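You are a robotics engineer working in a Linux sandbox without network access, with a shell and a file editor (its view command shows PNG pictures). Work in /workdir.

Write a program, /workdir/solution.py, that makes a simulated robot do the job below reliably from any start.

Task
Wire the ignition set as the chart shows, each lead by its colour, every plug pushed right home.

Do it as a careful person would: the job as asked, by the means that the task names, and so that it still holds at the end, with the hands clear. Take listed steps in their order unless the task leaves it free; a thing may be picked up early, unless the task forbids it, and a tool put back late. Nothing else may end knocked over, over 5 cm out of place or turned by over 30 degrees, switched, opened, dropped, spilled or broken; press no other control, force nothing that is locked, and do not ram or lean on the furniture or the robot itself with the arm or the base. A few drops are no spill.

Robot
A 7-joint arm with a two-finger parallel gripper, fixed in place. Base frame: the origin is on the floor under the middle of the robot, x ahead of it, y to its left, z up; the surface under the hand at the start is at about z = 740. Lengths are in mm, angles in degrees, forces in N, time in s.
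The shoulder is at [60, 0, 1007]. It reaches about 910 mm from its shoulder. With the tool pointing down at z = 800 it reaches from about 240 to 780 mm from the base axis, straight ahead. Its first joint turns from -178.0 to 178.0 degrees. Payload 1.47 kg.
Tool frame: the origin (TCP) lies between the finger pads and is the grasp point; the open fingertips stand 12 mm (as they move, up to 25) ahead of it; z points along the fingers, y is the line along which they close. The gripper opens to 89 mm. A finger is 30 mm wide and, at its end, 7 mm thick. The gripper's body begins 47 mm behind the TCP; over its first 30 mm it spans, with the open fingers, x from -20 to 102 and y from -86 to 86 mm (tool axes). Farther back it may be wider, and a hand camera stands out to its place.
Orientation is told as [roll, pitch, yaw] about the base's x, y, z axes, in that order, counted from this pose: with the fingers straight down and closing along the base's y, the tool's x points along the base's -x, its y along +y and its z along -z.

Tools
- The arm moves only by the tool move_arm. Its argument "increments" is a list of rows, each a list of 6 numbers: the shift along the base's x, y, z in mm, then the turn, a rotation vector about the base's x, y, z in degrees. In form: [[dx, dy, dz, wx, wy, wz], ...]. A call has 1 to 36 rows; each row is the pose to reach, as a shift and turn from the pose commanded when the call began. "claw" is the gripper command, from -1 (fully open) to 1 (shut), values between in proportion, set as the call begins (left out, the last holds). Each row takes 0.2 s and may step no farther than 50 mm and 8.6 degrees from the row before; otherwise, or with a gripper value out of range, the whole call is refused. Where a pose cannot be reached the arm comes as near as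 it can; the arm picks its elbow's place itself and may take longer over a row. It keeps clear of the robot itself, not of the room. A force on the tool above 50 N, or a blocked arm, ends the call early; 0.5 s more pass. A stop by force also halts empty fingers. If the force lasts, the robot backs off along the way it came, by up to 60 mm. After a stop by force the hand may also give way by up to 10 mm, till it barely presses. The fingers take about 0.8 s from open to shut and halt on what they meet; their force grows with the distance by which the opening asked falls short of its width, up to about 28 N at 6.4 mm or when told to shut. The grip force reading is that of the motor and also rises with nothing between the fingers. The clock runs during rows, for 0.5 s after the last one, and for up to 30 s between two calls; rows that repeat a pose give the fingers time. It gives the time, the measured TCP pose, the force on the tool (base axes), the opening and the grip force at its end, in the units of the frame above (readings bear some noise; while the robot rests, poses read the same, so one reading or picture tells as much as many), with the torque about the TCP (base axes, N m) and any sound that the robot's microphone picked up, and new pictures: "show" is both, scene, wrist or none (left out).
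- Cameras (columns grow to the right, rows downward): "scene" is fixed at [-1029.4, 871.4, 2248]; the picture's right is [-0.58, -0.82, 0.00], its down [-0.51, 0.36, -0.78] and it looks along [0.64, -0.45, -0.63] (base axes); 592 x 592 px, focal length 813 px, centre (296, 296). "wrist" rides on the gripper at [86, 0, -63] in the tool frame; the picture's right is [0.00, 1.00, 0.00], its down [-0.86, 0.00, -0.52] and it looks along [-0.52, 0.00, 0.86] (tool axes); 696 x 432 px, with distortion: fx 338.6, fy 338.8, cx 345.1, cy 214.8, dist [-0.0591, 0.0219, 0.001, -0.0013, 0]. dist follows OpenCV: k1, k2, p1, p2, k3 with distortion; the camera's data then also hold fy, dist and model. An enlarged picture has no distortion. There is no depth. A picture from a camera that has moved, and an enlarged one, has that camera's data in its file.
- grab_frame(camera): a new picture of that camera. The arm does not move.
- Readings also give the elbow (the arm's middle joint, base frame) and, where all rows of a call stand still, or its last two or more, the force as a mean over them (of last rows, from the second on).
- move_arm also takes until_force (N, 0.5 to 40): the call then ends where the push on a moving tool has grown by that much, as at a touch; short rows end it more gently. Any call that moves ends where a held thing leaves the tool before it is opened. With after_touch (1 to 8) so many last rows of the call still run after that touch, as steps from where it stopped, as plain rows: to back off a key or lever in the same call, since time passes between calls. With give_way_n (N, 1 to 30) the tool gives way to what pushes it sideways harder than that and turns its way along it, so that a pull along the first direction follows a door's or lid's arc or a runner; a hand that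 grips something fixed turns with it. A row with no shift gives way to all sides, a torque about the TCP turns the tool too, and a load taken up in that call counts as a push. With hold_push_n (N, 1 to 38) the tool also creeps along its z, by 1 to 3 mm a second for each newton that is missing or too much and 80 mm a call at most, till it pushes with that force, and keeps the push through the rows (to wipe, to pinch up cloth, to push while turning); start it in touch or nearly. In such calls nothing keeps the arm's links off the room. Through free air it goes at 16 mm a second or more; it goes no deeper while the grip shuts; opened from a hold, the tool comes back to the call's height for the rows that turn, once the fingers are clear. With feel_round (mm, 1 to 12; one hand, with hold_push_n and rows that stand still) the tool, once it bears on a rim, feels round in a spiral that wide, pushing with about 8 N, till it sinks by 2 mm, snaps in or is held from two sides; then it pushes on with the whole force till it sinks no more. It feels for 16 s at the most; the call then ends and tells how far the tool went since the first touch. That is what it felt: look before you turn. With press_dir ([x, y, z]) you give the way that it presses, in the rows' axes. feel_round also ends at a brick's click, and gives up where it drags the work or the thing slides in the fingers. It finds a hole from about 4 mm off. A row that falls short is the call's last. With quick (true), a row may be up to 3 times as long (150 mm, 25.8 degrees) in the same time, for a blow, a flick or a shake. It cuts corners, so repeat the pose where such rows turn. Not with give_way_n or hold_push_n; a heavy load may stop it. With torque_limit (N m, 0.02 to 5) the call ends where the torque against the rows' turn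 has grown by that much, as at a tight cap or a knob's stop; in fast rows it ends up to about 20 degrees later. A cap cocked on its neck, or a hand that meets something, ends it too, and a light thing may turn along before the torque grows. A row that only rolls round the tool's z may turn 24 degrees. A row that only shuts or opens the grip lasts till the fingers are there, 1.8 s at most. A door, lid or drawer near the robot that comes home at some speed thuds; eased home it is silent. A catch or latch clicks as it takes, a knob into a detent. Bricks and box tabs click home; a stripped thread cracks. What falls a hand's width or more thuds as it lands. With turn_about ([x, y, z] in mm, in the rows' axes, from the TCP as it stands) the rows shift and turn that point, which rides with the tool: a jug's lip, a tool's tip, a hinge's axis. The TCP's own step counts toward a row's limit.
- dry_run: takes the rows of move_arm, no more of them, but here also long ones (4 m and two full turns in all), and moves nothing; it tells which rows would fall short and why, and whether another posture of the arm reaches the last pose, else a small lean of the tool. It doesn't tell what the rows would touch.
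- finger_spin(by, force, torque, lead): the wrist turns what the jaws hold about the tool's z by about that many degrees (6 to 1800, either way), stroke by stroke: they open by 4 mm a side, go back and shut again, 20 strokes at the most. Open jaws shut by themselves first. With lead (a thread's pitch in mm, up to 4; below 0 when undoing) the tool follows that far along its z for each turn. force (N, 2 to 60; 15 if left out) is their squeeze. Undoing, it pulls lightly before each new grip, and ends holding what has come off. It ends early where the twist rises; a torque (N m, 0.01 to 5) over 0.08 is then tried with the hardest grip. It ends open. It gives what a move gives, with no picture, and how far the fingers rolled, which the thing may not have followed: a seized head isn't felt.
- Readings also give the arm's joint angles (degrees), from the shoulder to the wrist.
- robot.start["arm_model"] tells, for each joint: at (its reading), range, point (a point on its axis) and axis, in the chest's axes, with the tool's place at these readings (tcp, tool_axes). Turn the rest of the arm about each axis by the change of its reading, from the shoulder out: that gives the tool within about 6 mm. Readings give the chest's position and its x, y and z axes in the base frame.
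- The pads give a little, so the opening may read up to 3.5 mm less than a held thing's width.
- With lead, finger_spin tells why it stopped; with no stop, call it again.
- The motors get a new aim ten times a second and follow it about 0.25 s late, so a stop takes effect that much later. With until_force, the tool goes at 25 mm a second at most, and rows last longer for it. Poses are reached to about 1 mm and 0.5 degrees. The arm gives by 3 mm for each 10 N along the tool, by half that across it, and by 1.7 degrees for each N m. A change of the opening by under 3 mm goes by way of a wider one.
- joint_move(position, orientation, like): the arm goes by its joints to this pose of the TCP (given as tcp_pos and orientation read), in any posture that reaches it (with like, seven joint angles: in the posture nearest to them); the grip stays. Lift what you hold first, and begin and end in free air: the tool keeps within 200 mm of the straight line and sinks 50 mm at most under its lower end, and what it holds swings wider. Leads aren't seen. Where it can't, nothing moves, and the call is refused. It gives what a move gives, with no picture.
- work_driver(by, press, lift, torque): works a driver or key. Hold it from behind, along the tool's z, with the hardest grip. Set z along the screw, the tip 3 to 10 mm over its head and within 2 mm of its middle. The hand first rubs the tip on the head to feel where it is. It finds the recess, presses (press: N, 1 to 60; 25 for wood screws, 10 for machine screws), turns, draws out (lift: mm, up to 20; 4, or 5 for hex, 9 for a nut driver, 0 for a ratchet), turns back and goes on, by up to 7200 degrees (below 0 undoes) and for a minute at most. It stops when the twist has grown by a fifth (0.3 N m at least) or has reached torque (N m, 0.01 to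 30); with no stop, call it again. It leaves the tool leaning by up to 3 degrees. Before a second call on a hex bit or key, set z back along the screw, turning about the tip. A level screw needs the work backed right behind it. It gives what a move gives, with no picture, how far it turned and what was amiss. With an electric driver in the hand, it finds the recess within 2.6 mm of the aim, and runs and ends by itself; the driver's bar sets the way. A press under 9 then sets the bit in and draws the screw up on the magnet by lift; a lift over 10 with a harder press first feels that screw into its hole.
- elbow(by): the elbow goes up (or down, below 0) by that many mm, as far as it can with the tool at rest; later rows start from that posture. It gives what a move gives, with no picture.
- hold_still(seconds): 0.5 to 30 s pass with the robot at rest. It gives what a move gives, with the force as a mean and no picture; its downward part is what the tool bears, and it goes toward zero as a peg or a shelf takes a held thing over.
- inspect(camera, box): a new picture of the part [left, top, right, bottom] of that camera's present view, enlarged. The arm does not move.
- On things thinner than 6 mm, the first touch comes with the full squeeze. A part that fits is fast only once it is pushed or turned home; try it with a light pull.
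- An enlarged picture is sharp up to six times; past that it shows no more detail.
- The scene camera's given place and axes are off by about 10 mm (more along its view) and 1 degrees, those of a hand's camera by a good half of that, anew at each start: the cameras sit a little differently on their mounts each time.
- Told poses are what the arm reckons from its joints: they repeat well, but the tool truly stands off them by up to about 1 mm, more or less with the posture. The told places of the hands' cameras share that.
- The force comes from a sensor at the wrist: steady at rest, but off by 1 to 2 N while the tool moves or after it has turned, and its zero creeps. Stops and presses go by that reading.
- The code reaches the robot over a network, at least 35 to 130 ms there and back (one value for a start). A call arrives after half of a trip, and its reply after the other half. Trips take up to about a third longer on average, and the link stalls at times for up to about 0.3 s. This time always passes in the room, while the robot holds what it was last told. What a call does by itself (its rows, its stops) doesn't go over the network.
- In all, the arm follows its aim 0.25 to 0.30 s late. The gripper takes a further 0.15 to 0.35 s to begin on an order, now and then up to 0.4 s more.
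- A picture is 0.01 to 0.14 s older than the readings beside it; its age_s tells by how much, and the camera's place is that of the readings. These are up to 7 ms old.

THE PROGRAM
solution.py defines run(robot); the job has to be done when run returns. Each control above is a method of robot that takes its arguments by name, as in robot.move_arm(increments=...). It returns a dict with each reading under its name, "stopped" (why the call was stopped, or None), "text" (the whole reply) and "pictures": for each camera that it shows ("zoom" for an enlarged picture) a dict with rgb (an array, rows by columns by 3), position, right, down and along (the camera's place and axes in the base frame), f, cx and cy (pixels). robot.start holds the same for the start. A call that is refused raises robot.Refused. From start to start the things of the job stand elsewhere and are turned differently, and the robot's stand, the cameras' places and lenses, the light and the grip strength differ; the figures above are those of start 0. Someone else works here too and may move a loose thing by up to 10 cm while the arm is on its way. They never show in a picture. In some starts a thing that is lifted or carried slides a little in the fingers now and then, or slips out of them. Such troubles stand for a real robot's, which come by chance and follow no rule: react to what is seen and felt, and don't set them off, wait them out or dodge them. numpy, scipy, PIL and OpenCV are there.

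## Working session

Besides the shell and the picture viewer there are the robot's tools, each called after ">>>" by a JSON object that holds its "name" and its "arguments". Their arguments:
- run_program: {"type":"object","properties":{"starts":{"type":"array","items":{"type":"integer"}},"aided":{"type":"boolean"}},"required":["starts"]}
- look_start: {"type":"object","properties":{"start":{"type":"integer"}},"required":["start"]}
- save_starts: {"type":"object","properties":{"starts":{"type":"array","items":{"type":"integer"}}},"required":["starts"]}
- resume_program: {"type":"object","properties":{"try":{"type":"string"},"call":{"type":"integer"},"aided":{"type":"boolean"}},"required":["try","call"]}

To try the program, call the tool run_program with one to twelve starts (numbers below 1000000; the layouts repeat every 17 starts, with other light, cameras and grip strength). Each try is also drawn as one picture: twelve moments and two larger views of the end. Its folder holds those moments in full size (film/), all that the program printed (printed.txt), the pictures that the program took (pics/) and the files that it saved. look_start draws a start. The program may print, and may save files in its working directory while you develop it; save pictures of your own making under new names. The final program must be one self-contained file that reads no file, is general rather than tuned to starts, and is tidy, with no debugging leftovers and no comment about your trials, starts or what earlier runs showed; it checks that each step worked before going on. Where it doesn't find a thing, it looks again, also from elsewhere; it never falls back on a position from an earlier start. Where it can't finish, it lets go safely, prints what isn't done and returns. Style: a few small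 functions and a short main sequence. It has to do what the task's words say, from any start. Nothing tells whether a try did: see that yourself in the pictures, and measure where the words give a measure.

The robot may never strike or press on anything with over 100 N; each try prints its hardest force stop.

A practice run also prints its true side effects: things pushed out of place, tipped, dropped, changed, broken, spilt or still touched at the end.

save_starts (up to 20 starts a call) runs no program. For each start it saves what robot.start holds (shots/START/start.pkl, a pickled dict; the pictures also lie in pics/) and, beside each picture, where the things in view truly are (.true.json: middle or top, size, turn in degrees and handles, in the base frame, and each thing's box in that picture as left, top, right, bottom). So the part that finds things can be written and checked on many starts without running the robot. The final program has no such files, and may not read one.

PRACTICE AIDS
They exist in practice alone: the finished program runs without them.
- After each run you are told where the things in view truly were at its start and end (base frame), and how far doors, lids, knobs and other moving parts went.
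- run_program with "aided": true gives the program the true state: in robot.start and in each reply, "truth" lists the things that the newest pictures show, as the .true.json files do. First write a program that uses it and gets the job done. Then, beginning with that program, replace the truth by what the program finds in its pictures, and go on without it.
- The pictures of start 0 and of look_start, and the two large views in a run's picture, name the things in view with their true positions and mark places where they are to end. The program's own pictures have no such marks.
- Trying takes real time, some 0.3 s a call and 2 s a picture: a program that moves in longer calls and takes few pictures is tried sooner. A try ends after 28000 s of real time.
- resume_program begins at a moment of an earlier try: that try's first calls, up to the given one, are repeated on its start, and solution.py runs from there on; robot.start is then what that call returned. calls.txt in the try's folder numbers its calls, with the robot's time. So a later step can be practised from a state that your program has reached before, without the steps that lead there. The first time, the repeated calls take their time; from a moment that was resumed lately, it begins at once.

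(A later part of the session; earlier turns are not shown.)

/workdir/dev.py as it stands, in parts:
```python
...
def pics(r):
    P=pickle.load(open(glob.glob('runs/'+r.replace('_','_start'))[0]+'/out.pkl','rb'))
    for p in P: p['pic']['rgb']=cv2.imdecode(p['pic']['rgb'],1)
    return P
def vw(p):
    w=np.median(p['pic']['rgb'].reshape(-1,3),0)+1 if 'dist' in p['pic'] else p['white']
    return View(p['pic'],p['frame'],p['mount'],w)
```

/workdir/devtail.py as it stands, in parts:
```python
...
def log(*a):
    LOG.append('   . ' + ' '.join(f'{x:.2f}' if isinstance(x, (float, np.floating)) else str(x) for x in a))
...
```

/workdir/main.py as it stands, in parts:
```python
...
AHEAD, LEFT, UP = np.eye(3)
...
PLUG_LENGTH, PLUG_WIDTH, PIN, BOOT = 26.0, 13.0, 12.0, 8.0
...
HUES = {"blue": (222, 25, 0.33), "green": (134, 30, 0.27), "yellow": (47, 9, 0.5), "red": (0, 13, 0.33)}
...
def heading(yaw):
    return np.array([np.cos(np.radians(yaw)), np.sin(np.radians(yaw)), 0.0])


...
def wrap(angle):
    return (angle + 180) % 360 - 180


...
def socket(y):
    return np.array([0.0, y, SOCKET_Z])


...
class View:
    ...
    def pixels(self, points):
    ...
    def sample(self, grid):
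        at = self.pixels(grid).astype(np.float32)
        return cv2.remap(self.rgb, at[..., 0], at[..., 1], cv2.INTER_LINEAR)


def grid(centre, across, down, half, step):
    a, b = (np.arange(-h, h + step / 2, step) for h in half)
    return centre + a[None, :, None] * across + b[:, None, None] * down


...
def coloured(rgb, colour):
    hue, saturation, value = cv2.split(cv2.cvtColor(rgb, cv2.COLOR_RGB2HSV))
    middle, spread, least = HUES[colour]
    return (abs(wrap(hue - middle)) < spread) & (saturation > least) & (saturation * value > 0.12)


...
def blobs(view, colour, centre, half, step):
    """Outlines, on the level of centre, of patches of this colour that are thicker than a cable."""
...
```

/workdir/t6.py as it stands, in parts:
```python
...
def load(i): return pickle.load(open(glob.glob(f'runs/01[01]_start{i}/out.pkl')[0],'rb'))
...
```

>>> {"name": "run_program", "arguments": {"starts": [402,419,407,411,414,423], "aided": true}}

```text
start 402: the program ran to its end; ended at 459 s after 270 calls; force stops 0; side effects: none; picture: runs/022_start402/film.png
truly, at the start (base frame, mm): red lead middle [402.0, 373.0, 743.0]; red plug middle [504.0, 425.0, 746.0], turned -78.0 degrees; red plug middle [527.0, 376.0, 746.0], turned -79.0 degrees; blue lead middle [395.0, 321.0, 743.0]; blue plug middle [529.0, 296.0, 746.0], turned -108.0 degrees; blue plug middle [471.0, 256.0, 746.0], turned -101.0 degrees; yellow lead middle [660.0, -247.0, 743.0]; yellow plug middle [783.0, -249.0, 746.0], turned -128.0 degrees; yellow plug middle [751.0, -290.0, 746.0], turned -128.0 degrees; green lead middle [483.0, -208.0, 745.0]; green plug middle [624.0, -216.0, 746.0], turned -88.0 degrees
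truly, at the end (base frame, mm): red lead middle [496.0, 169.0, 765.0]; red plug middle [532.0, 30.0, 776.0], turned -90.0 degrees; red plug middle [532.0, 230.0, 776.0], turned -90.0 degrees; blue lead middle [445.0, 119.0, 761.0]; blue plug middle [532.0, 102.0, 776.0], turned -91.0 degrees; blue plug middle [532.0, 190.0, 776.0], turned -90.0 degrees; yellow lead middle [427.0, -45.0, 758.0]; yellow plug middle [532.0, -94.0, 776.0], turned -90.0 degrees; yellow plug middle [532.0, -6.0, 776.0], turned -90.0 degrees; green lead middle [494.0, -46.0, 765.0]; green plug middle [532.0, 66.0, 776.0], turned -90.0 degrees; wiring chart middle [838.0, 63.0, 873.0], turned -103.0 degrees
truly, parts that move: brown mailer right inner wall turns from 90 (shut) to 0 (open) degrees: -0 at the start, -0 to -0 on the way, -0 at the end; brown mailer right wall top turns from 90 (shut) to 0 (open) degrees: -0 at the start, -0 to -0 on the way, -0 at the end; brown mailer right outer wall turns from 90 (shut) to 0 (open) degrees: -0 at the start, -0 to -0 on the way, -0 at the end; brown mailer right back ear turns from 90 (shut) to 0 (open) degrees: 0 at the start, 0 to 0 on the way, 0 at the end; brown mailer right front ear turns from 90 (shut) to 0 (open) degrees: -0 at the start, -0 to -0 on the way, -0 at the end

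start 419: the program ran to its end; ended at 439 s after 258 calls; force stops 0; side effects: none; picture: runs/022_start419/film.png
truly, at the start (base frame, mm): red lead middle [402.0, 373.0, 743.0]; red plug middle [504.0, 425.0, 746.0], turned -78.0 degrees; red plug middle [527.0, 376.0, 746.0], turned -79.0 degrees; blue lead middle [395.0, 321.0, 743.0]; blue plug middle [529.0, 296.0, 746.0], turned -108.0 degrees; blue plug middle [471.0, 256.0, 746.0], turned -101.0 degrees; yellow lead middle [660.0, -247.0, 743.0]; yellow plug middle [783.0, -249.0, 746.0], turned -128.0 degrees; yellow plug middle [751.0, -290.0, 746.0], turned -128.0 degrees; green lead middle [483.0, -208.0, 745.0]; green plug middle [624.0, -216.0, 746.0], turned -88.0 degrees; brown mailer right inner wall middle [498.0, 536.0, 741.0], turned to -0.0 degrees (shut 90.0, open 0.0)
truly, at the end (base frame, mm): red lead middle [462.0, 169.0, 761.0]; red plug middle [532.0, 30.0, 776.0], turned -90.0 degrees; red plug middle [532.0, 230.0, 776.0], turned -90.0 degrees; blue lead middle [438.0, 136.0, 759.0]; blue plug middle [532.0, 102.0, 776.0], turned -91.0 degrees; blue plug middle [532.0, 190.0, 776.0], turned -90.0 degrees; yellow lead middle [428.0, -63.0, 757.0]; yellow plug middle [532.0, -94.0, 776.0], turned -90.0 degrees; yellow plug middle [532.0, -6.0, 775.0], turned -90.0 degrees; green lead middle [475.0, -64.0, 764.0]; green plug middle [532.0, 66.0, 776.0], turned -90.0 degrees; wiring chart middle [838.0, 63.0, 873.0], turned -103.0 degrees
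truly, parts that move: brown mailer right inner wall turns from 90 (shut) to 0 (open) degrees: -0 at the start, -0 to -0 on the way, -0 at the end; brown mailer right wall top turns from 90 (shut) to 0 (open) degrees: -0 at the start, -0 to -0 on the way, -0 at the end; brown mailer right front ear turns from 90 (shut) to 0 (open) degrees: -0 at the start, -0 to -0 on the way, -0 at the end; brown mailer right outer wall turns from 90 (shut) to 0 (open) degrees: -0 at the start, -0 to -0 on the way, -0 at the end; brown mailer right back ear turns from 90 (shut) to 0 (open) degrees: 0 at the start, 0 to 0 on the way, 0 at the end

start 407: the program ran to its end; ended at 492 s after 294 calls; force stops 0; side effects: none; picture: runs/022_start407/film.png
truly, at the start (base frame, mm): red lead middle [149.0, 614.0, 743.0]; red plug middle [200.0, 723.0, 746.0], turned -37.0 degrees; red plug middle [241.0, 691.0, 746.0], turned -36.0 degrees; blue lead middle [54.0, 549.0, 744.0]; blue plug middle [156.0, 620.0, 747.0], turned -69.0 degrees; blue plug middle [170.0, 563.0, 747.0], turned -67.0 degrees; yellow lead middle [582.0, 253.0, 743.0]; yellow plug middle [630.0, 362.0, 746.0], turned -36.0 degrees; yellow plug middle [672.0, 331.0, 746.0], turned -37.0 degrees; green lead middle [476.0, 171.0, 746.0]; green plug middle [595.0, 276.0, 746.0], turned -51.0 degrees; wiring chart middle [482.0, 578.0, 873.0], turned -37.0 degrees
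truly, at the end (base frame, mm): red lead middle [176.0, 365.0, 766.0]; red plug middle [319.0, 362.0, 776.0], turned -45.0 degrees; red plug middle [178.0, 503.0, 776.0], turned -45.0 degrees; blue lead middle [170.0, 361.0, 759.0]; blue plug middle [268.0, 413.0, 776.0], turned -45.0 degrees; blue plug middle [206.0, 475.0, 776.0], turned -45.0 degrees; yellow lead middle [303.0, 227.0, 757.0]; yellow plug middle [407.0, 274.0, 776.0], turned -45.0 degrees; yellow plug middle [345.0, 336.0, 775.0], turned -45.0 degrees; green lead middle [354.0, 260.0, 758.0]; green plug middle [294.0, 387.0, 776.0], turned -44.0 degrees; wiring chart middle [482.0, 578.0, 873.0], turned -37.0 degrees
truly, parts that move: brown mailer right inner wall turns from 90 (shut) to 0 (open) degrees: -0 at the start, -0 to -0 on the way, -0 at the end; brown mailer right outer wall turns from 90 (shut) to 0 (open) degrees: -0 at the start, -0 to -0 on the way, -0 at the end; brown mailer right front ear turns from 90 (shut) to 0 (open) degrees: -0 at the start, -0 to -0 on the way, -0 at the end; brown mailer right back ear turns from 90 (shut) to 0 (open) degrees: 0 at the start, 0 to 0 on the way, 0 at the end; brown mailer right lid wing turns from 90 (shut) to 0 (open) degrees: 0 at the start, 0 to 0 on the way, 0 at the end; brown mailer right wall top turns from 90 (shut) to 0 (open) degrees: -0 at the start, -0 to -0 on the way, -0 at the end

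start 411: the program ran to its end; ended at 597 s after 378 calls; force stops 1, the hardest at 50 N; side effects: none; picture: runs/022_start411/film.png
truly, at the start (base frame, mm): red lead middle [536.0, 316.0, 743.0]; red plug middle [647.0, 355.0, 746.0], turned -79.0 degrees; red plug middle [657.0, 304.0, 746.0], turned -79.0 degrees; blue lead middle [324.0, 259.0, 743.0]; blue plug middle [422.0, 328.0, 746.0], turned -67.0 degrees; blue plug middle [442.0, 280.0, 747.0], turned -67.0 degrees; yellow lead middle [345.0, -267.0, 743.0]; yellow plug middle [464.0, -282.0, 746.0], turned -110.0 degrees; yellow plug middle [446.0, -331.0, 746.0], turned -110.0 degrees; green lead middle [397.0, -228.0, 747.0]; green plug middle [549.0, -273.0, 746.0], turned -97.0 degrees; wiring chart middle [702.0, -2.0, 873.0], turned -93.0 degrees
truly, at the end (base frame, mm): red lead middle [340.0, 131.0, 762.0]; red plug middle [432.0, 30.0, 776.0], turned -90.0 degrees; red plug middle [432.0, 230.0, 776.0], turned -90.0 degrees; blue lead middle [325.0, 133.0, 760.0]; blue plug middle [432.0, 102.0, 776.0], turned -90.0 degrees; blue plug middle [432.0, 190.0, 776.0], turned -90.0 degrees; yellow lead middle [326.0, -66.0, 759.0]; yellow plug middle [432.0, -94.0, 775.0], turned -90.0 degrees; yellow plug middle [432.0, -6.0, 776.0], turned -90.0 degrees; green lead middle [371.0, -61.0, 768.0]; green plug middle [432.0, 66.0, 776.0], turned -89.0 degrees; wiring chart middle [702.0, -2.0, 873.0], turned -93.0 degrees
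truly, parts that move: brown mailer right inner wall turns from 90 (shut) to 0 (open) degrees: -0 at the start, -0 to -0 on the way, -0 at the end; brown mailer right wall top turns from 90 (shut) to 0 (open) degrees: -0 at the start, -0 to -0 on the way, -0 at the end; brown mailer right outer wall turns from 90 (shut) to 0 (open) degrees: -0 at the start, -0 to -0 on the way, -0 at the end; brown mailer right front ear turns from 90 (shut) to 0 (open) degrees: -0 at the start, -0 to -0 on the way, -0 at the end; brown mailer right back ear turns from 90 (shut) to 0 (open) degrees: 0 at the start, 0 to 0 on the way, 0 at the end
Not done: no yellow plug is home in socket 6 from the left.

start 414: the program ran to its end; ended at 368 s after 240 calls; force stops 0; side effects: none; picture: runs/022_start414/film.png
truly, at the start (base frame, mm): red lead middle [110.0, 547.0, 743.0]; red plug middle [105.0, 668.0, 746.0], turned -13.0 degrees; red plug middle [156.0, 657.0, 746.0], turned -11.0 degrees; blue lead middle [91.0, 475.0, 744.0]; blue plug middle [167.0, 566.0, 747.0], turned -52.0 degrees; blue plug middle [201.0, 526.0, 746.0], turned -50.0 degrees; yellow lead middle [663.0, -6.0, 743.0]; yellow plug middle [654.0, 114.0, 746.0], turned -8.0 degrees; yellow plug middle [706.0, 106.0, 746.0], turned -8.0 degrees; green lead middle [498.0, 126.0, 745.0]; green plug middle [622.0, 213.0, 746.0], turned -48.0 degrees; wiring chart middle [479.0, 614.0, 873.0], turned -44.0 degrees
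truly, at the end (base frame, mm): red lead middle [219.0, 335.0, 762.0]; red plug middle [355.0, 326.0, 776.0], turned -45.0 degrees; red plug middle [213.0, 468.0, 776.0], turned -45.0 degrees; blue lead middle [202.0, 327.0, 759.0]; blue plug middle [304.0, 377.0, 776.0], turned -45.0 degrees; blue plug middle [242.0, 440.0, 776.0], turned -45.0 degrees; yellow lead middle [350.0, 183.0, 759.0]; yellow plug middle [442.0, 239.0, 776.0], turned -45.0 degrees; yellow plug middle [380.0, 301.0, 776.0], turned -45.0 degrees; green lead middle [378.0, 219.0, 767.0]; green plug middle [329.0, 352.0, 775.0], turned -45.0 degrees; wiring chart middle [479.0, 614.0, 873.0], turned -44.0 degrees
truly, parts that move: brown mailer right inner wall turns from 90 (shut) to 0 (open) degrees: -0 at the start, -0 to -0 on the way, -0 at the end; brown mailer right wall top turns from 90 (shut) to 0 (open) degrees: -0 at the start, -0 to -0 on the way, -0 at the end; brown mailer right outer wall turns from 90 (shut) to 0 (open) degrees: -0 at the start, -0 to -0 on the way, -0 at the end; brown mailer right back ear turns from 90 (shut) to 0 (open) degrees: 0 at the start, 0 to 0 on the way, 0 at the end; brown mailer right front ear turns from 90 (shut) to 0 (open) degrees: -0 at the start, -0 to -0 on the way, -0 at the end

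start 423: the program ran to its end; ended at 420 s after 250 calls; force stops 0; side effects: none; picture: runs/022_start423/film.png
truly, at the start (base frame, mm): red lead middle [172.0, 666.0, 743.0]; red plug middle [207.0, 781.0, 746.0], turned -29.0 degrees; red plug middle [252.0, 756.0, 746.0], turned -29.0 degrees; blue lead middle [216.0, 548.0, 743.0]; blue plug middle [248.0, 656.0, 746.0], turned -18.0 degrees; blue plug middle [298.0, 641.0, 746.0], turned -18.0 degrees; yellow lead middle [572.0, 22.0, 743.0]; yellow plug middle [636.0, 123.0, 746.0], turned -45.0 degrees; yellow plug middle [673.0, 86.0, 746.0], turned -45.0 degrees; green lead middle [512.0, 147.0, 745.0]; green plug middle [626.0, 214.0, 746.0], turned -40.0 degrees
truly, at the end (base frame, mm): red lead middle [255.0, 370.0, 762.0]; red plug middle [390.0, 362.0, 776.0], turned -45.0 degrees; red plug middle [249.0, 503.0, 776.0], turned -45.0 degrees; blue lead middle [237.0, 363.0, 758.0]; blue plug middle [339.0, 413.0, 776.0], turned -45.0 degrees; blue plug middle [277.0, 475.0, 776.0], turned -45.0 degrees; yellow lead middle [380.0, 222.0, 759.0]; yellow plug middle [478.0, 274.0, 776.0], turned -45.0 degrees; yellow plug middle [416.0, 336.0, 776.0], turned -45.0 degrees; green lead middle [412.0, 255.0, 767.0]; green plug middle [365.0, 387.0, 776.0], turned -44.0 degrees; wiring chart middle [606.0, 534.0, 873.0], turned -48.0 degrees
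truly, parts that move: brown mailer right inner wall turns from 90 (shut) to 0 (open) degrees: -0 at the start, -0 to -0 on the way, -0 at the end; brown mailer right wall top turns from 90 (shut) to 0 (open) degrees: -0 at the start, -0 to -0 on the way, -0 at the end; brown mailer right outer wall turns from 90 (shut) to 0 (open) degrees: -0 at the start, -0 to -0 on the way, -0 at the end; brown mailer right back ear turns from 90 (shut) to 0 (open) degrees: 0 at the start, 0 to 0 on the way, 0 at the end; brown mailer right front ear turns from 90 (shut) to 0 (open) degrees: -0 at the start, -0 to -0 on the way, -0 at the end
```

```bash
cd /workdir && python summ.py 022 | cut -c1-400; grep -n "gap yellow -54\|passed its limit" runs/022_start411/log.txt | cut -c1-260
```

```text
402 J P ok P ok D D P ok J D D D P ok P SLID[-1.0, -1.1]@190 ok P ok P ok | gaps 14 -1.18 -0.12 
407 J D P ok P(c26) ok J D P(c112) ok J D D D P ok P SLID[-1.9, -1.5]@191 ok J D D P ok P ok | gaps 14 -1.45 -0.15 
411 J D P SLID[-0.2, 1.2]@49 ok P ok D P ok P ok P MISS[-20.3 -53.1 794.5]@153 ok H0 H0 H0 H0 H0 D D P ok P ok J H0 H0 H0 H0 H0 J H0 H0 H0 H0 H0 MISS[-20.5 -52.5 795.1]@308 J H0 H0 H0 H0 H0 MISS[-21.3 -52.7 795.8]@356 | gaps 25 -0.47 0.81 Not done: no yellow plug is home in socket 6 from the left.
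414 J D P ok P(c27) ok D P ok J P ok P ok D P ok P ok SHORT@237 | gaps 14 -1.45 0.83 
419 J P ok P ok D P ok J D D D P ok P SLID[0.3, 1.2]@178 ok P SLID[-2.2, -1.6]@204 ok P SLID[-1.6, -1.2]@228 ok | gaps 14 -0.86 0.41 
423 J D D P ok P ok D P ok P ok P ok D P ok P ok | gaps 14 -0.87 -0.06 
207:155 t255 move_10 hold_=18 feel_=6 -> [-15.1 -53.3 797.8] y-0 t-5 F[-5 -1 -2] o12.7 J[-106 -10 106 144 17 39 166] STOP stopped in row 10: the force on the tool passed its limit at 50 N (the {'the tool went since the first touch': [9.0, -0.1, 3.2], 'heard': 
426:   . gap yellow -54.00 -0.42 -0.82 0.56
494:   . gap yellow -54.00 0.36 -0.84 0.58
```

```bash
cd /workdir && sed -n '192,222p;415,440p;488,505p' runs/022_start411/log.txt | cut -c1-235; grep -n "237 " runs/022_start414/log.txt | cut -c1-400 | tail -3; cat mshow.py
```

```text
143 t231 move_5 -> [-24.6 -365.6 787.5] y-39 t-0 F[1 0 0] o22.4 J[-33 19 -8 126 5 36 174] 
144 t234 move_12 until=4 -> [-24.6 -366. 765.5] y-39 t-0 F[0 0 0] o22.4 J[-33 22 -8 126 6 33 173] 
145 t236 move_4 claw=1 -> [-24.7 -366. 765.4] y-39 t-0 F[0 0 0] o13.2 J[-33 22 -8 126 6 33 173] 
146 inspect #33 y[-21.6 -369.1 747. ] y-38 t90
   . held [-5.8 26.4] 307 
147 t238 move_5 -> [-24.4 -366.4 811.9] y-39 t-0 F[0 0 0] o13.2 J[-32 16 -10 125 4 39 174] 
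148 t240 move_6 -> [-75.4 -299.7 812. ] y-0 t0 F[0 0 0] o12.7 J[-33 2 -7 143 0 34 141] 
149 t243 move_11 -> [-75. -53.9 812. ] y0 t-0 F[0 0 0] o12.7 J[-14 -14 14 160 6 33 174] 
150 t244 move_3 -> [-44.7 -54.1 811.7] y-0 t0 F[-1 0 0] o12.7 J[-16 -8 15 155 4 32 176] 
151 inspect #34 y[-40.1 -54.1 792. ] y-0 t95
   . held [-8. 25.8] 339 
152 t246 move_6 until=8 -> [-33.6 -54.2 794.9] y0 t-0 F[0 0 0] o12.7 J[-44 -4 44 153 5 30 175] 
153 t249 move_28 until=18 -> [-20.3 -53.1 794.5] y0 t-1 F[7 -1 -9] o12.7 J[-88 -3 88 150 6 31 174] STOP stopped in row 13: the force on the tool changed by as much as was ask {'stopped in row 13': "the force on the tool changed by as m
   . push [-20.3 -53.1 794.5] None
154 t250 move_3 -> [-34.5 -54.8 796. ] y0 t0 F[0 0 -1] o12.7 J[-73 -10 74 153 19 31 165] 
155 t255 move_10 hold_=18 feel_=6 -> [-15.1 -53.3 797.8] y-0 t-5 F[-5 -1 -2] o12.7 J[-106 -10 106 144 17 39 166] STOP stopped in row 10: the force on the tool passed its limit at 50 N (the {'the tool went since the first touch': [9.0, 
   . push [-15.1 -53.3 797.8] snap
156 t257 move_4 claw=0.48 -> [-14.9 -50.7 798.1] y0 t-5 F[-4 4 0] o22.4 J[-106 -10 106 145 17 39 166] {'stops so far': '1, the hardest at 50 N'}
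157 t258 move_3 -> [-15.6 -53.6 850. ] y-0 t-5 F[0 0 -1] o22.7 J[-74 -16 72 142 22 50 162] {'stops so far': '1, the hardest at 50 N'}
158 t259 move_2 -> [-16.3 -53.5 849.4] y-0 t-5 F[0 0 0] o22.7 J[-74 -16 72 142 22 50 162] {'stops so far': '1, the hardest at 50 N'}
159 t260 move_2 -> [-20.1 -53.9 860.3] y0 t-0 F[0 0 0] o22.7 J[-65 -23 64 146 29 48 157] {'stops so far': '1, the hardest at 50 N'}
160 inspect #35 y[-13.1 -53.1 777. ] y-0 t88
161 t262 move_2 claw=-1 -> [-20. -53.9 860.2] y0 t-0 F[0 0 0] o88.8 J[-65 -23 64 146 28 48 157] {'stops so far': '1, the hardest at 50 N'}
162 t265 move_9 -> [-30.5 -320.2 1009.4] y0 t-10 F[0 0 0] o88.8 J[-84 1 50 108 -7 80 147] {'stops so far': '1, the hardest at 50 N'}
163 grab_frame #36 y[-12.2 -141.1 775. ] y-0 t92 y[-13.1 -53.1 777. ] y-0 t88
   . blob yellow [-2.9 -26.3] 3 err -0.39 0.56 boot 0.38 True
   . blob yellow [-3.4 -124.4] 6 err -0.58 0.77 boot 0.37 True
164 t267 move_5 -> [-110.1 -200.1 1009.9] y-0 t-10 F[0 0 0] o88.8 J[-78 -34 41 131 15 84 135] {'stops so far': '1, the hardest at 50 N'}
165 grab_frame #37 y[-12.2 -141.1 775. ] y-0 t92 y[-13.1 -53.1 777. ] y-0 t88
   . blob yellow [5.2 -38.9] -3 err -0.51 0.81 boot 0.49 True
   . blob yellow [4.1 -136.2] -4 err -0.28 1.05 boot 0.53 True
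   . heap yellow []
   . heap yellow []
   . heap yellow []
   . heap yellow []
299 t492 move_2 -> [-30.1 320. 1009.6] y-0 t-10 F[0 0 0] o88.3 J[90 20 -57 93 22 85 -150] {'stops so far': '1, the hardest at 50 N'}
300 t496 move_14 -> [-20.1 -142.3 860.4] y0 t-0 F[0 0 0] o88.3 J[64 -34 -76 142 -41 55 -164] {'stops so far': '1, the hardest at 50 N'}
301 inspect #70 y[-12.2 -141.1 775. ] y-0 t92
   . gap yellow -142.00 0.50 -2.55 -0.71
302 t497 move_2 -> [-20.1 -142. 860.5] y0 t-0 F[0 0 0] o88.3 J[64 -34 -76 142 -41 55 -164] {'stops so far': '1, the hardest at 50 N'}
303 t499 move_4 -> [-20.4 -54.1 859.7] y0 t-0 F[0 0 0] o88.3 J[70 -31 -71 145 -38 52 -152] {'stops so far': '1, the hardest at 50 N'}
304 inspect #71 y[-13.1 -53.1 777. ] y-0 t88
   . gap yellow -54.00 -0.42 -0.82 0.56
305 t500 move_2 claw=0.48 -> [-19.9 -54.2 850.6] y0 t-0 F[0 0 0] o22.7 J[72 -30 -73 146 -38 50 -152] {'stops so far': '1, the hardest at 50 N'}
306 t503 move_13 until=5 -> [-20.6 -53.8 795.4] y0 t-0 F[1 0 0] o22.7 J[87 -23 -92 148 -39 38 -152] {'stops so far': '1, the hardest at 50 N'}
307 t505 move_4 claw=1 -> [-20.8 -52.6 795.1] y0 t0 F[0 3 0] o13.2 J[86 -23 -92 148 -39 38 -153] {'stops so far': '1, the hardest at 50 N'}
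308 t507 move_28 until=18 -> [-20.5 -52.5 795.1] y0 t-0 F[-3 1 2] o12.7 J[87 -23 -92 148 -39 38 -152] STOP stopped in row 6: the force on the tool changed by as much as was aske {'stops so far': '1, the hardest at 50 N', 'stopped in ro
   . push [-20.5 -52.5 795.1] None
309 t509 move_4 claw=0.48 -> [-20. -53.9 795. ] y0 t-0 F[0 0 0] o22.7 J[87 -23 -92 148 -39 38 -152] {'stops so far': '1, the hardest at 50 N'}
310 t510 move_3 -> [-20.4 -53.7 850.3] y0 t0 F[0 0 0] o22.7 J[71 -29 -72 146 -37 50 -153] {'stops so far': '1, the hardest at 50 N'}
311 t511 move_2 -> [-20.4 -53.7 850.3] y0 t0 F[0 0 0] o22.7 J[71 -29 -72 146 -37 50 -153] {'stops so far': '1, the hardest at 50 N'}
312 t512 move_2 -> [-19.6 -53.9 860.1] y0 t0 F[0 0 0] o22.7 J[70 -30 -70 146 -37 52 -153] {'stops so far': '1, the hardest at 50 N'}
313 inspect #72 y[-12.1 -53.1 776. ] y-0 t89
314 t513 move_2 -> [-19.6 -54. 860.1] y0 t0 F[0 0 0] o22.7 J[70 -30 -70 145 -37 52 -153] {'stops so far': '1, the hardest at 50 N'}
315 t514 move_2 -> [-19.8 -17.5 860. ] y0 t-0 F[0 0 0] o22.7 J[74 -27 -69 145 -34 51 -149] {'stops so far': '1, the hardest at 50 N'}
316 inspect #73 r[-12. -17.1 776. ] y-0 t90
   . gap red -18.00 -0.22 -0.61 0.35
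348 t568 move_14 -> [-19.9 -142.7 859.7] y-0 t0 F[0 0 0] o88.8 J[64 -34 -76 142 -42 55 -162] {'stops so far': '1, the hardest at 50 N'}
349 inspect #83 y[-12.2 -141.1 775. ] y-0 t92
   . gap yellow -142.00 0.81 -1.57 0.56
350 t569 move_2 -> [-19.9 -142.3 859.7] y-0 t0 F[0 0 0] o88.8 J[64 -34 -76 142 -42 55 -162] {'stops so far': '1, the hardest at 50 N'}
351 t570 move_4 -> [-20.7 -54.1 859.9] y-0 t0 F[0 0 0] o88.8 J[71 -32 -71 146 -39 53 -152] {'stops so far': '1, the hardest at 50 N'}
352 inspect #84 y[-12.1 -53.1 776. ] y-0 t89
   . gap yellow -54.00 0.36 -0.84 0.58
353 t572 move_2 claw=0.48 -> [-20.9 -53.9 850.4] y-0 t-0 F[0 0 0] o22.7 J[72 -30 -74 146 -38 51 -152] {'stops so far': '1, the hardest at 50 N'}
354 t575 move_12 until=5 -> [-21.4 -54.1 795.7] y0 t0 F[0 0 0] o22.7 J[86 -24 -91 148 -41 38 -152] {'stops so far': '1, the hardest at 50 N'}
355 t576 move_4 claw=1 -> [-21.7 -52.7 795.6] y1 t0 F[0 3 0] o12.7 J[86 -24 -91 148 -41 38 -152] {'stops so far': '1, the hardest at 50 N'}
356 t578 move_28 until=18 -> [-21.3 -52.7 795.8] y1 t-0 F[-2 2 0] o12.7 J[87 -24 -92 148 -40 39 -152] STOP stopped in row 6: the force on the tool changed by as much as was aske {'stops so far': '1, the hardest at 50 N', 'stopped in ro
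   . push [-21.3 -52.7 795.8] None
357 t580 move_4 claw=0.48 -> [-21. -54. 795.7] y0 t0 F[0 0 0] o22.7 J[86 -24 -92 148 -41 38 -151] {'stops so far': '1, the hardest at 50 N'}
358 t581 move_3 -> [-21. -54. 850.1] y0 t0 F[0 0 0] o22.7 J[72 -30 -73 146 -38 50 -152] {'stops so far': '1, the hardest at 50 N'}
359 t582 move_2 -> [-21. -54. 850.] y0 t0 F[0 0 0] o22.7 J[72 -30 -73 146 -38 50 -152] {'stops so far': '1, the hardest at 50 N'}
360 t583 move_2 -> [-20.3 -54.2 860.2] y0 t0 F[0 0 0] o22.7 J[70 -31 -71 145 -38 52 -152] {'stops so far': '1, the hardest at 50 N'}
361 inspect #85 y[-12.1 -53.1 776. ] y-0 t90
362 t584 move_2 -> [-20.3 -54.3 860.2] y0 t0 F[0 0 0] o22.7 J[70 -31 -71 145 -38 52 -152] {'stops so far': '1, the hardest at 50 N'}
319:237 t366 move_2 -> [-19.8 156.1 859.8] y0 t0 F[0 0 0] o22.9 J[175 -56 -91 120 -60 72 -115] {'out of reach, approached as far as the arm can': 'row 1 (row 1: joint 1 at its end (1 is at the shoulder); short by 25.0 mm and 0.0 degrees)'}
"""mshow.py ncols scale RUN:idx,idx ... -> v/a.png"""
import sys,pickle,cv2,glob
import numpy as np
nc=int(sys.argv[1]); sc=float(sys.argv[2]); ims=[]
for a in sys.argv[3:]:
    r,ii=a.split(':'); P=pickle.load(open(glob.glob('runs/'+r.replace('_','_start'))[0]+'/out.pkl','rb'))
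    for i in ii.split(','):
        im=cv2.imdecode(P[int(i)]['pic']['rgb'],1)[::-1,::-1,::-1]; im=cv2.resize(im,None,fx=sc,fy=sc,interpolation=cv2.INTER_AREA); cv2.putText(im,r+':'+i,(4,18),0,.55,(0,255,255),2); ims.append(im)
w=max(i.shape[1] for i in ims); h=max(i.shape[0] for i in ims)
W=np.zeros((h*((len(ims)+nc-1)//nc),w*nc,3),np.uint8)
for j,i in enumerate(ims): W[h*(j//nc):,w*(j%nc):][:i.shape[0],:i.shape[1]]=i
cv2.imwrite('v/a.png',W)
```

```bash
cd /workdir && python mshow.py 3 0.75 022_411:35,71,72,84,85,73; cat dev.py | head -40
```

```text
import glob,pickle,json,sys,time
import numpy as np
np.set_printoptions(precision=1,suppress=True,linewidth=220)
LOG=[]
def log(*a): LOG.append(' '.join(f'{x:.2f}' if isinstance(x,(float,np.floating)) else str(x) for x in a))
exec(open('main.py').read())
def pics(r):
    P=pickle.load(open(glob.glob('runs/'+r.replace('_','_start'))[0]+'/out.pkl','rb'))
    for p in P: p['pic']['rgb']=cv2.imdecode(p['pic']['rgb'],1)
    return P
def vw(p):
    w=np.median(p['pic']['rgb'].reshape(-1,3),0)+1 if 'dist' in p['pic'] else p['white']
    return View(p['pic'],p['frame'],p['mount'],w)
```

View /workdir/v/a.png

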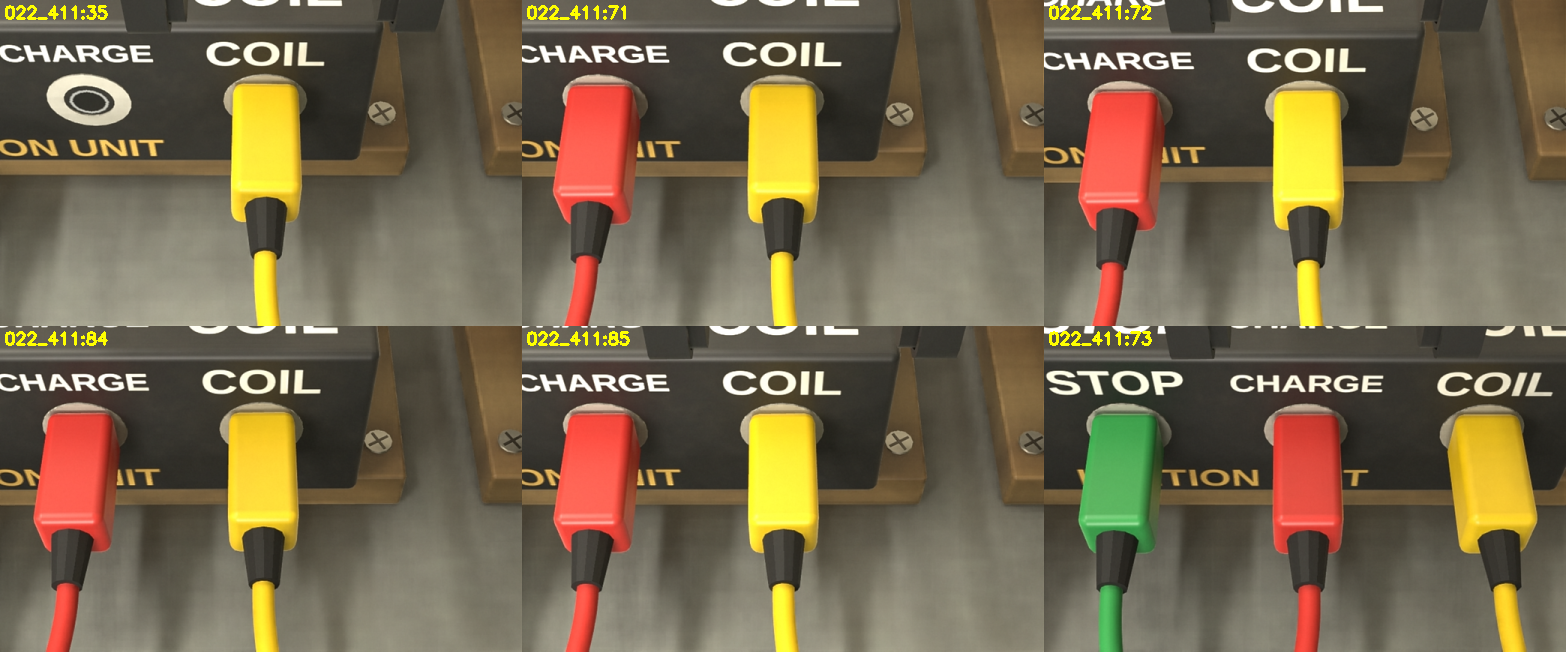

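```bash
cd /workdir && cat > t_y.py <<'E'
exec(open('dev.py').read())
P=pics('022_411'); ims=[]
for i in (35,71,72,84,85):
    v=vw(P[i]); home=socket(-54)-PLUG_LENGTH/2*AHEAD
    places=grid(home,AHEAD,LEFT,(30,30),0.25); rgb=v.sample(places)
    m=coloured(rgb,'yellow')
    hsv=cv2.cvtColor(rgb,cv2.COLOR_RGB2HSV)
    print(i,P[i]['white'],'plug',hsv[120,120].round(2).tolist(),'area',m.sum()/16,[round(cv2.contourArea(o[:,:2].astype(np.float32))) for o in blobs(v,'yellow',home,30,.25)])
    ims.append(np.vstack([np.clip(rgb*110,0,255).astype(np.uint8)[...,::-1],np.repeat(m[...,None],3,2).astype(np.uint8)*255]))
    import os
    w=(hsv[...,1]>0.35)&(abs(hsv[...,0]-35)<10)&(hsv[...,2]<hsv[120,120,2]*.7)
    print('   wood',np.percentile(hsv[w],[5,50,95],axis=0).round(2).tolist())
cv2.imwrite('v/a.png',np.hstack(ims))
E
python t_y.py
```

```text
35 [142. 138. 119.] plug [56.34000015258789, 0.7200000286102295, 1.7999999523162842] area 298.1875 []
   wood [[30.33, 0.35, 0.52], [33.23, 0.38, 0.73], [41.9, 0.48, 0.94]]
71 [178. 172. 137.] plug [53.560001373291016, 0.6899999976158142, 1.4299999475479126] area 376.75 [301]
   wood [[28.76, 0.35, 0.38], [31.17, 0.36, 0.62], [44.37, 0.58, 0.94]]
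72 [178. 172. 137.] plug [59.70000076293945, 0.6800000071525574, 1.4299999475479126] area 178.6875 []
   wood [[29.08, 0.35, 0.36], [31.28, 0.37, 0.6], [43.92, 0.57, 0.96]]
84 [172. 166. 132.] plug [51.209999084472656, 0.699999988079071, 1.4800000190734863] area 400.25 [317]
   wood [[29.03, 0.35, 0.34], [31.42, 0.36, 0.61], [44.53, 0.62, 0.97]]
85 [172. 166. 132.] plug [60.54999923706055, 0.6800000071525574, 1.4900000095367432] area 155.125 []
   wood [[28.96, 0.35, 0.33], [31.68, 0.37, 0.6], [44.05, 0.54, 0.96]]
```

View /workdir/v/a.png

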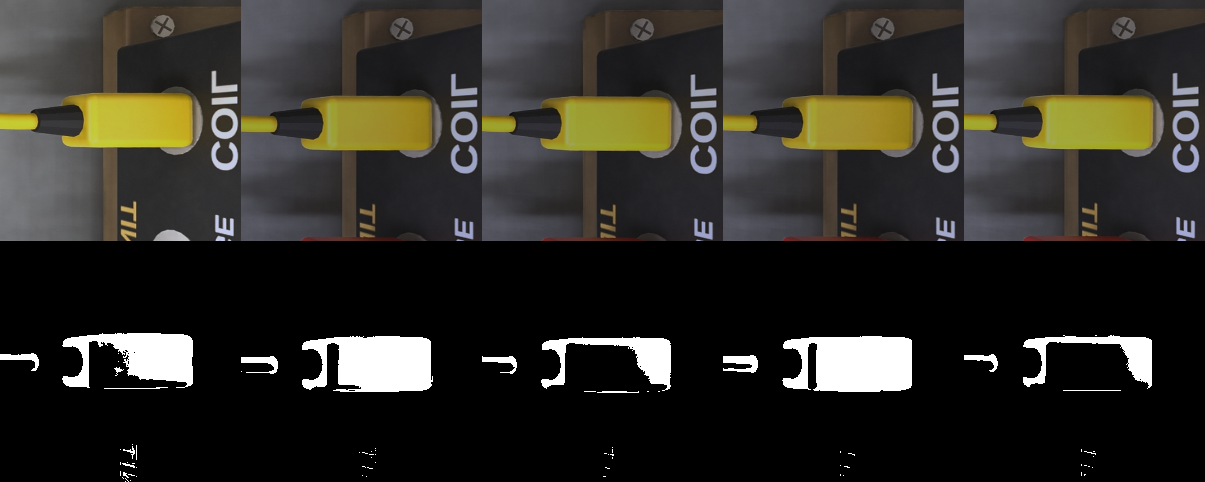

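```bash
cd /workdir && cat > t_hue.py <<'E'
exec(open('dev.py').read())
from collections import defaultdict
from multiprocessing import Pool
def one(d):
    r=d.split('/')[1].replace('start','')
    out=[]
    try: P=pics(r)
    except Exception as e: return out
    for i,p in enumerate(P):
        if i<9: continue
        v=vw(p)
        for c,pt,yaw,tilt in p['truth']:
            if abs((tilt or 90)-90)>6: continue
            if np.linalg.norm((pt-p['tcp']))<35: 
                if p['opening']>20: continue
                g=grid(pt+6.5*UP+6*heading(yaw),heading(yaw),heading(yaw+90),(2,2),1.)
            else: g=grid(pt+6.5*UP,heading(yaw),heading(yaw+90),(6,2),1.)
            px=v.pixels(g); h,w=v.rgb.shape[:2]
            if px.min()<3 or px[...,0].max()>w-3 or px[...,1].max()>h-3: continue
            if np.linalg.norm(pt-v.eye)>420: continue
            rgb=v.sample(g); hsv=cv2.cvtColor(rgb,cv2.COLOR_RGB2HSV).reshape(-1,3)
            hsv[:,0]=wrap(hsv[:,0]-HUES[c][0])+HUES[c][0]
            if hsv[:,0].std()>6 or abs(np.median(hsv[:,0])-HUES[c][0])>28: continue
            out.append((r,i,c,*np.median(hsv,0),coloured(rgb,c).mean()))
    return out
ds=[d for n in ('014','015','016','018','019','020','021','022') for d in sorted(glob.glob(f'runs/{n}_start*'))]
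with Pool(4) as pool: R=sum(pool.map(one,ds),[])
pickle.dump(R,open('hue.pkl','wb'))
np.set_printoptions(precision=2)
for c in HUES:
    A=np.array([r[3:] for r in R if r[2]==c]); print(c,len(A),HUES[c])
    for k,n in enumerate('HSV'): print('  ',n,np.percentile(A[:,k],[0,.5,2,50,98,99.5,100]))
    bad=[(r[0],r[1],round(r[3]),round(r[4],2),round(r[5],2)) for r in R if r[2]==c and r[6]<0.7]
    print('   bad',len(bad),[tuple(map(str,b)) for b in bad[::max(1,len(bad)//10)]])
E
time python t_hue.py
```

```text
blue 2076 (222, 25, 0.33)
   H [220.03 220.51 221.21 223.87 226.36 227.25 231.85]
   S [0.13 0.4  0.46 0.69 0.74 0.76 0.76]
   V [0.52 0.67 0.82 1.39 2.7  2.85 3.17]
   bad 3 [('016_118', '39', '222', '0.2', '0.52'), ('021_306', '25', '230', '0.32', '0.86'), ('021_311', '65', '230', '0.13', '0.55')]
green 934 (134, 30, 0.27)
   H [119.98 122.31 125.79 135.81 144.69 146.08 147.  ]
   S [0.28 0.29 0.32 0.55 0.63 0.64 0.65]
   V [0.61 0.65 0.74 1.14 1.82 2.05 2.24]
   bad 1 [('016_114', '24', '130', '0.28', '0.79')]
yellow 1694 (47, 9, 0.5)
   H [41.05 42.   42.65 46.93 49.5  52.09 59.13]
   S [0.45 0.56 0.58 0.78 0.83 0.86 0.91]
   V [0.63 0.87 1.   1.71 2.44 2.78 3.25]
   bad 5 [('019_302', '45', '56', '0.67', '2.65'), ('020_309', '116', '44', '0.45', '0.76'), ('022_411', '54', '58', '0.73', '1.41'), ('022_411', '72', '58', '0.72', '1.43'), ('022_411', '85', '59', '0.71', '1.48')]
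red 1702 (0, 13, 0.33)
   H [-9.83 -9.07 -7.03 -0.03  2.94  3.89  6.11]
   S [0.42 0.46 0.49 0.65 0.71 0.72 0.74]
   V [0.55 0.67 0.79 1.46 2.14 2.61 2.95]
   bad 0 []
real	0m21.727s
user	0m39.520s
sys	0m2.520s
```

```bash
cd /workdir; python - <<'E'
import glob,re
import numpy as np
rows=[]
for n in ('014','015','016','018','019','020','021','022'):
  for d in sorted(glob.glob(f'runs/{n}_start*')):
    L=open(d+'/log.txt').read().split('\n')
    for i,l in enumerate(L):
        if re.search(r'move_28 until=18',l) and 'until=8' in L[i-1]:
            J=lambda s:np.array(re.search(r'J\[(.*?)\]',s)[1].split(),int)
            a,b=J(L[i-1]),J(l)
            rows.append((d[5:],l.split()[0],a,b,'snap' in l))
print(len(rows))
for r in rows:
    if abs(r[2][6])>=172 or not r[4] or abs(r[2][0]-r[3][0])>12: print(r[0],r[1],r[2],r[3][[0,1,6]],'ok' if r[4] else 'MISS')
E
python - <<'E'
import pickle
R=pickle.load(open('/workdir/hue.pkl','rb'))
print([(r[0],r[1],round(float(r[4]),2),round(float(r[5]),2)) for r in R if r[2]=='green' and r[4]<0.32])
E
```

```text
[('014_12', 24, 0.31, 0.7), ('014_13', 26, 0.31, 0.79), ('015_2', 23, 0.31, 0.75), ('015_9', 22, 0.32, 0.75), ('016_102', 25, 0.3, 0.68), ('016_107', 22, 0.31, 0.75), ('016_114', 24, 0.28, 0.79), ('019_301', 35, 0.29, 0.74), ('019_301', 40, 0.29, 0.88), ('019_302', 38, 0.32, 0.79), ('019_302', 39, 0.29, 0.84), ('019_303', 42, 0.32, 1.04), ('019_306', 29, 0.31, 0.87), ('019_306', 35, 0.31, 0.88), ('020_306', 39, 0.3, 1.02), ('021_306', 40, 0.29, 1.07), ('022_407', 23, 0.3, 0.76)]Traceback (most recent call last):
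  File "<stdin>", line 6, in <module>
FileNotFoundError: [Errno 2] No such file or directory: 'runs/020_start311/log.txt'
```

```bash
cd /workdir && cat > t_j.py <<'E'
import glob,re,sys
import numpy as np
rows=[]
for n in sys.argv[1:]:
  for d in sorted(glob.glob(f'runs/{n}_start*/log.txt')):
    L=open(d).read().split('\n')
    for i,l in enumerate(L):
        if re.search(r'move_28 until=18',l) and 'until=8' in L[i-1]:
            J=lambda s:np.array(re.search(r'J\[(.*?)\]',s)[1].split(),int)
            a,b=J(L[i-1]),J(l)
            rows.append((d[5:-8],l.split()[0],a,b,'snap' in l))
print(len(rows))
for r in rows:
    if abs(r[2][6])>=172 or not r[4] or abs(r[2][0]-r[3][0])>12: print(r[0],r[1],r[2],r[3][[0,1,6]],'ok' if r[4] else 'MISS')
E
python t_j.py 014 015 016 018 022; python mshow.py 3 0.6 016_114:24 016_102:25 022_407:23
```

```text
152
016_start102 247 [  35  -16  -53  160  -24   32 -176] [  47  -14 -175] ok
016_start105 158 [-65 -11  78 151  20  33 176] [-80 -24 160] ok
016_start105 202 [-35  -3  35 153   4  30 176] [-94  -4 173] ok
016_start105 272 [   2   -3    3  153    0   30 -175] [   2    0 -175] ok
016_start107 123 [ 41   9  -3 139   1  32 173] [ 41  12 173] ok
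016_start107 224 [  77   10  -22  138    7   34 -176] [  72   13 -176] ok
016_start110 52 [  47    8    3  139   -1   33 -175] [  46   11 -175] ok
016_start110 122 [  2  11  30 137 -10  34 176] [ 10  14 176] ok
016_start114 51 [  71   17  -16  127    8   37 -176] [  67   20 -176] ok
016_start115 136 [ -1  13  -4 132   1  35 175] [  0  16 175] ok
016_start118 223 [  68    9  -14  138    4   33 -173] [  71   12 -175] ok
018_start118 275 [  76   10  -21  138    7   33 -175] [  71   12 -175] ok
018_start135 183 [ 26   8  12 139  -3  32 175] [ 31  11 175] ok
018_start135 278 [  73    9  -18  138    5   33 -174] [  71   12 -175] ok
018_start201 145 [ 49  23  -9 117   5  41 172] [ 49  26 172] ok
018_start204 247 [  34  -16  -52  161  -24   31 -176] [  47  -14 -174] ok
018_start207 143 [-68 -11  82 152  21  32 175] [-81 -25 159] ok
018_start207 165 [-49  -1  33 151   1  30 163] [-48   1 165] MISS
018_start207 189 [-40  -4  39 153   4  30 176] [-77  -4 173] MISS
018_start207 261 [  21   -3  -17  153   -2   30 -174] [  21    0 -176] ok
018_start212 52 [  44    8    6  140   -1   32 -175] [  44   11 -175] ok
018_start212 121 [  0  11  32 137 -10  34 175] [  8  13 175] ok
022_start407 171 [ 26   8  11 139  -3  32 176] [ 31  11 175] ok
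022_start407 266 [  68    9  -13  138    4   33 -173] [  71   12 -175] ok
022_start411 109 [-68 -11  81 152  21  31 175] [-81 -25 159] ok
022_start411 153 [-44  -4  44 153   5  30 175] [-88  -3 174] MISS
022_start411 236 [  60   -5  -56  153   -8   30 -170] [  98   -4 -170] ok
022_start423 222 [  37   16   11  129   -5   36 -174] [  37   19 -173] ok
```

View /workdir/v/a.png

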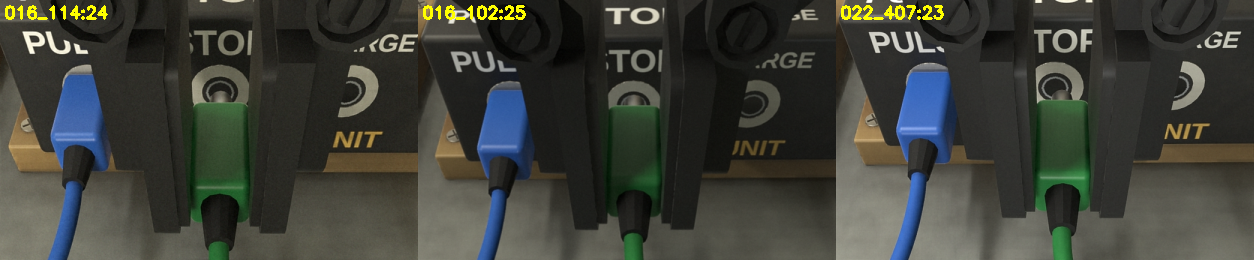

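```bash
cd /workdir && cat > t_fp.py <<'E'
exec(open('dev.py').read())
from multiprocessing import Pool
def one(d):
    r=d.split('/')[1].replace('start','')
    out=[]
    try: P=pics(r)
    except Exception as e: return out
    for i,p in enumerate(P):
        if i<7: continue
        v=vw(p); h,s,val=cv2.split(cv2.cvtColor(v.rgb,cv2.COLOR_RGB2HSV))
        K=np.ones((15,15) if 'dist' in p['pic'] else (41,41),np.uint8)
        row=[]
        for c,alts in (('green',[(134,30,.22),(134,30,.19),(134,30,.16)]),('yellow',[(56,18,.5)])):
            near=cv2.dilate(coloured(v.rgb,c).astype(np.uint8),K)>0
            for m,sp,le in alts:
                row.append(int(((abs(wrap(h-m))<sp)&(s>le)&(s*val>0.12)&~near).sum()))
        out.append((r,i,*row))
    return out
ds=[d for n in ('014','015','016','018','019','020','021','022') for d in sorted(glob.glob(f'runs/{n}_start*'))]
with Pool(4) as pool: R=sum(pool.map(one,ds),[])
A=np.array([r[2:] for r in R]); print(len(A))
for k in range(A.shape[1]):
    print(k,np.percentile(A[:,k],[50,90,99,100]),[R[j][:2] for j in np.argsort(-A[:,k])[:5]])
E
time python t_fp.py
```

```text
3208
0 [   0.    0. 1741. 9167.] [('021_306', 93), ('020_317', 24), ('021_317', 26), ('019_306', 78), ('021_311', 23)]
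1 [    0.      0.   3051.1 23373. ] [('019_301', 27), ('021_311', 23), ('021_306', 93), ('020_317', 24), ('021_317', 26)]
2 [    0.      0.   3858.6 24762. ] [('019_301', 27), ('021_311', 23), ('021_306', 93), ('020_317', 24), ('019_301', 78)]
3 [   0.    0.    3. 2661.] [('022_411', 85), ('022_411', 72), ('022_411', 54), ('022_411', 23), ('016_109', 26)]
real	1m1.335s
user	1m58.333s
sys	0m3.039s
```

```bash
cd /workdir && cat > t_g.py <<'E'
exec(open('dev.py').read())
ims=[]
for r,i in (('021_306',93),('020_317',24),('019_301',27),('021_311',23),('019_306',78)):
    p=pics(r)[i]; v=vw(p); h,s,val=cv2.split(cv2.cvtColor(v.rgb,cv2.COLOR_RGB2HSV))
    m=np.zeros(v.rgb.shape,np.uint8)
    for le,col in ((.16,(0,0,255)),(.22,(0,255,255)),(.27,(255,255,255))):
        m[(abs(wrap(h-134))<30)&(s>le)&(s*val>0.12)]=col
    a=np.vstack([p['pic']['rgb'][...,::-1],m]); a=cv2.resize(a,(300,int(300*a.shape[0]/a.shape[1])),interpolation=cv2.INTER_AREA)
    ims.append(np.vstack([a,np.zeros((620-a.shape[0],300,3),np.uint8)]))
cv2.imwrite('v/a.png',np.hstack(ims))
E
python t_g.py
```

```text
(no output)
```

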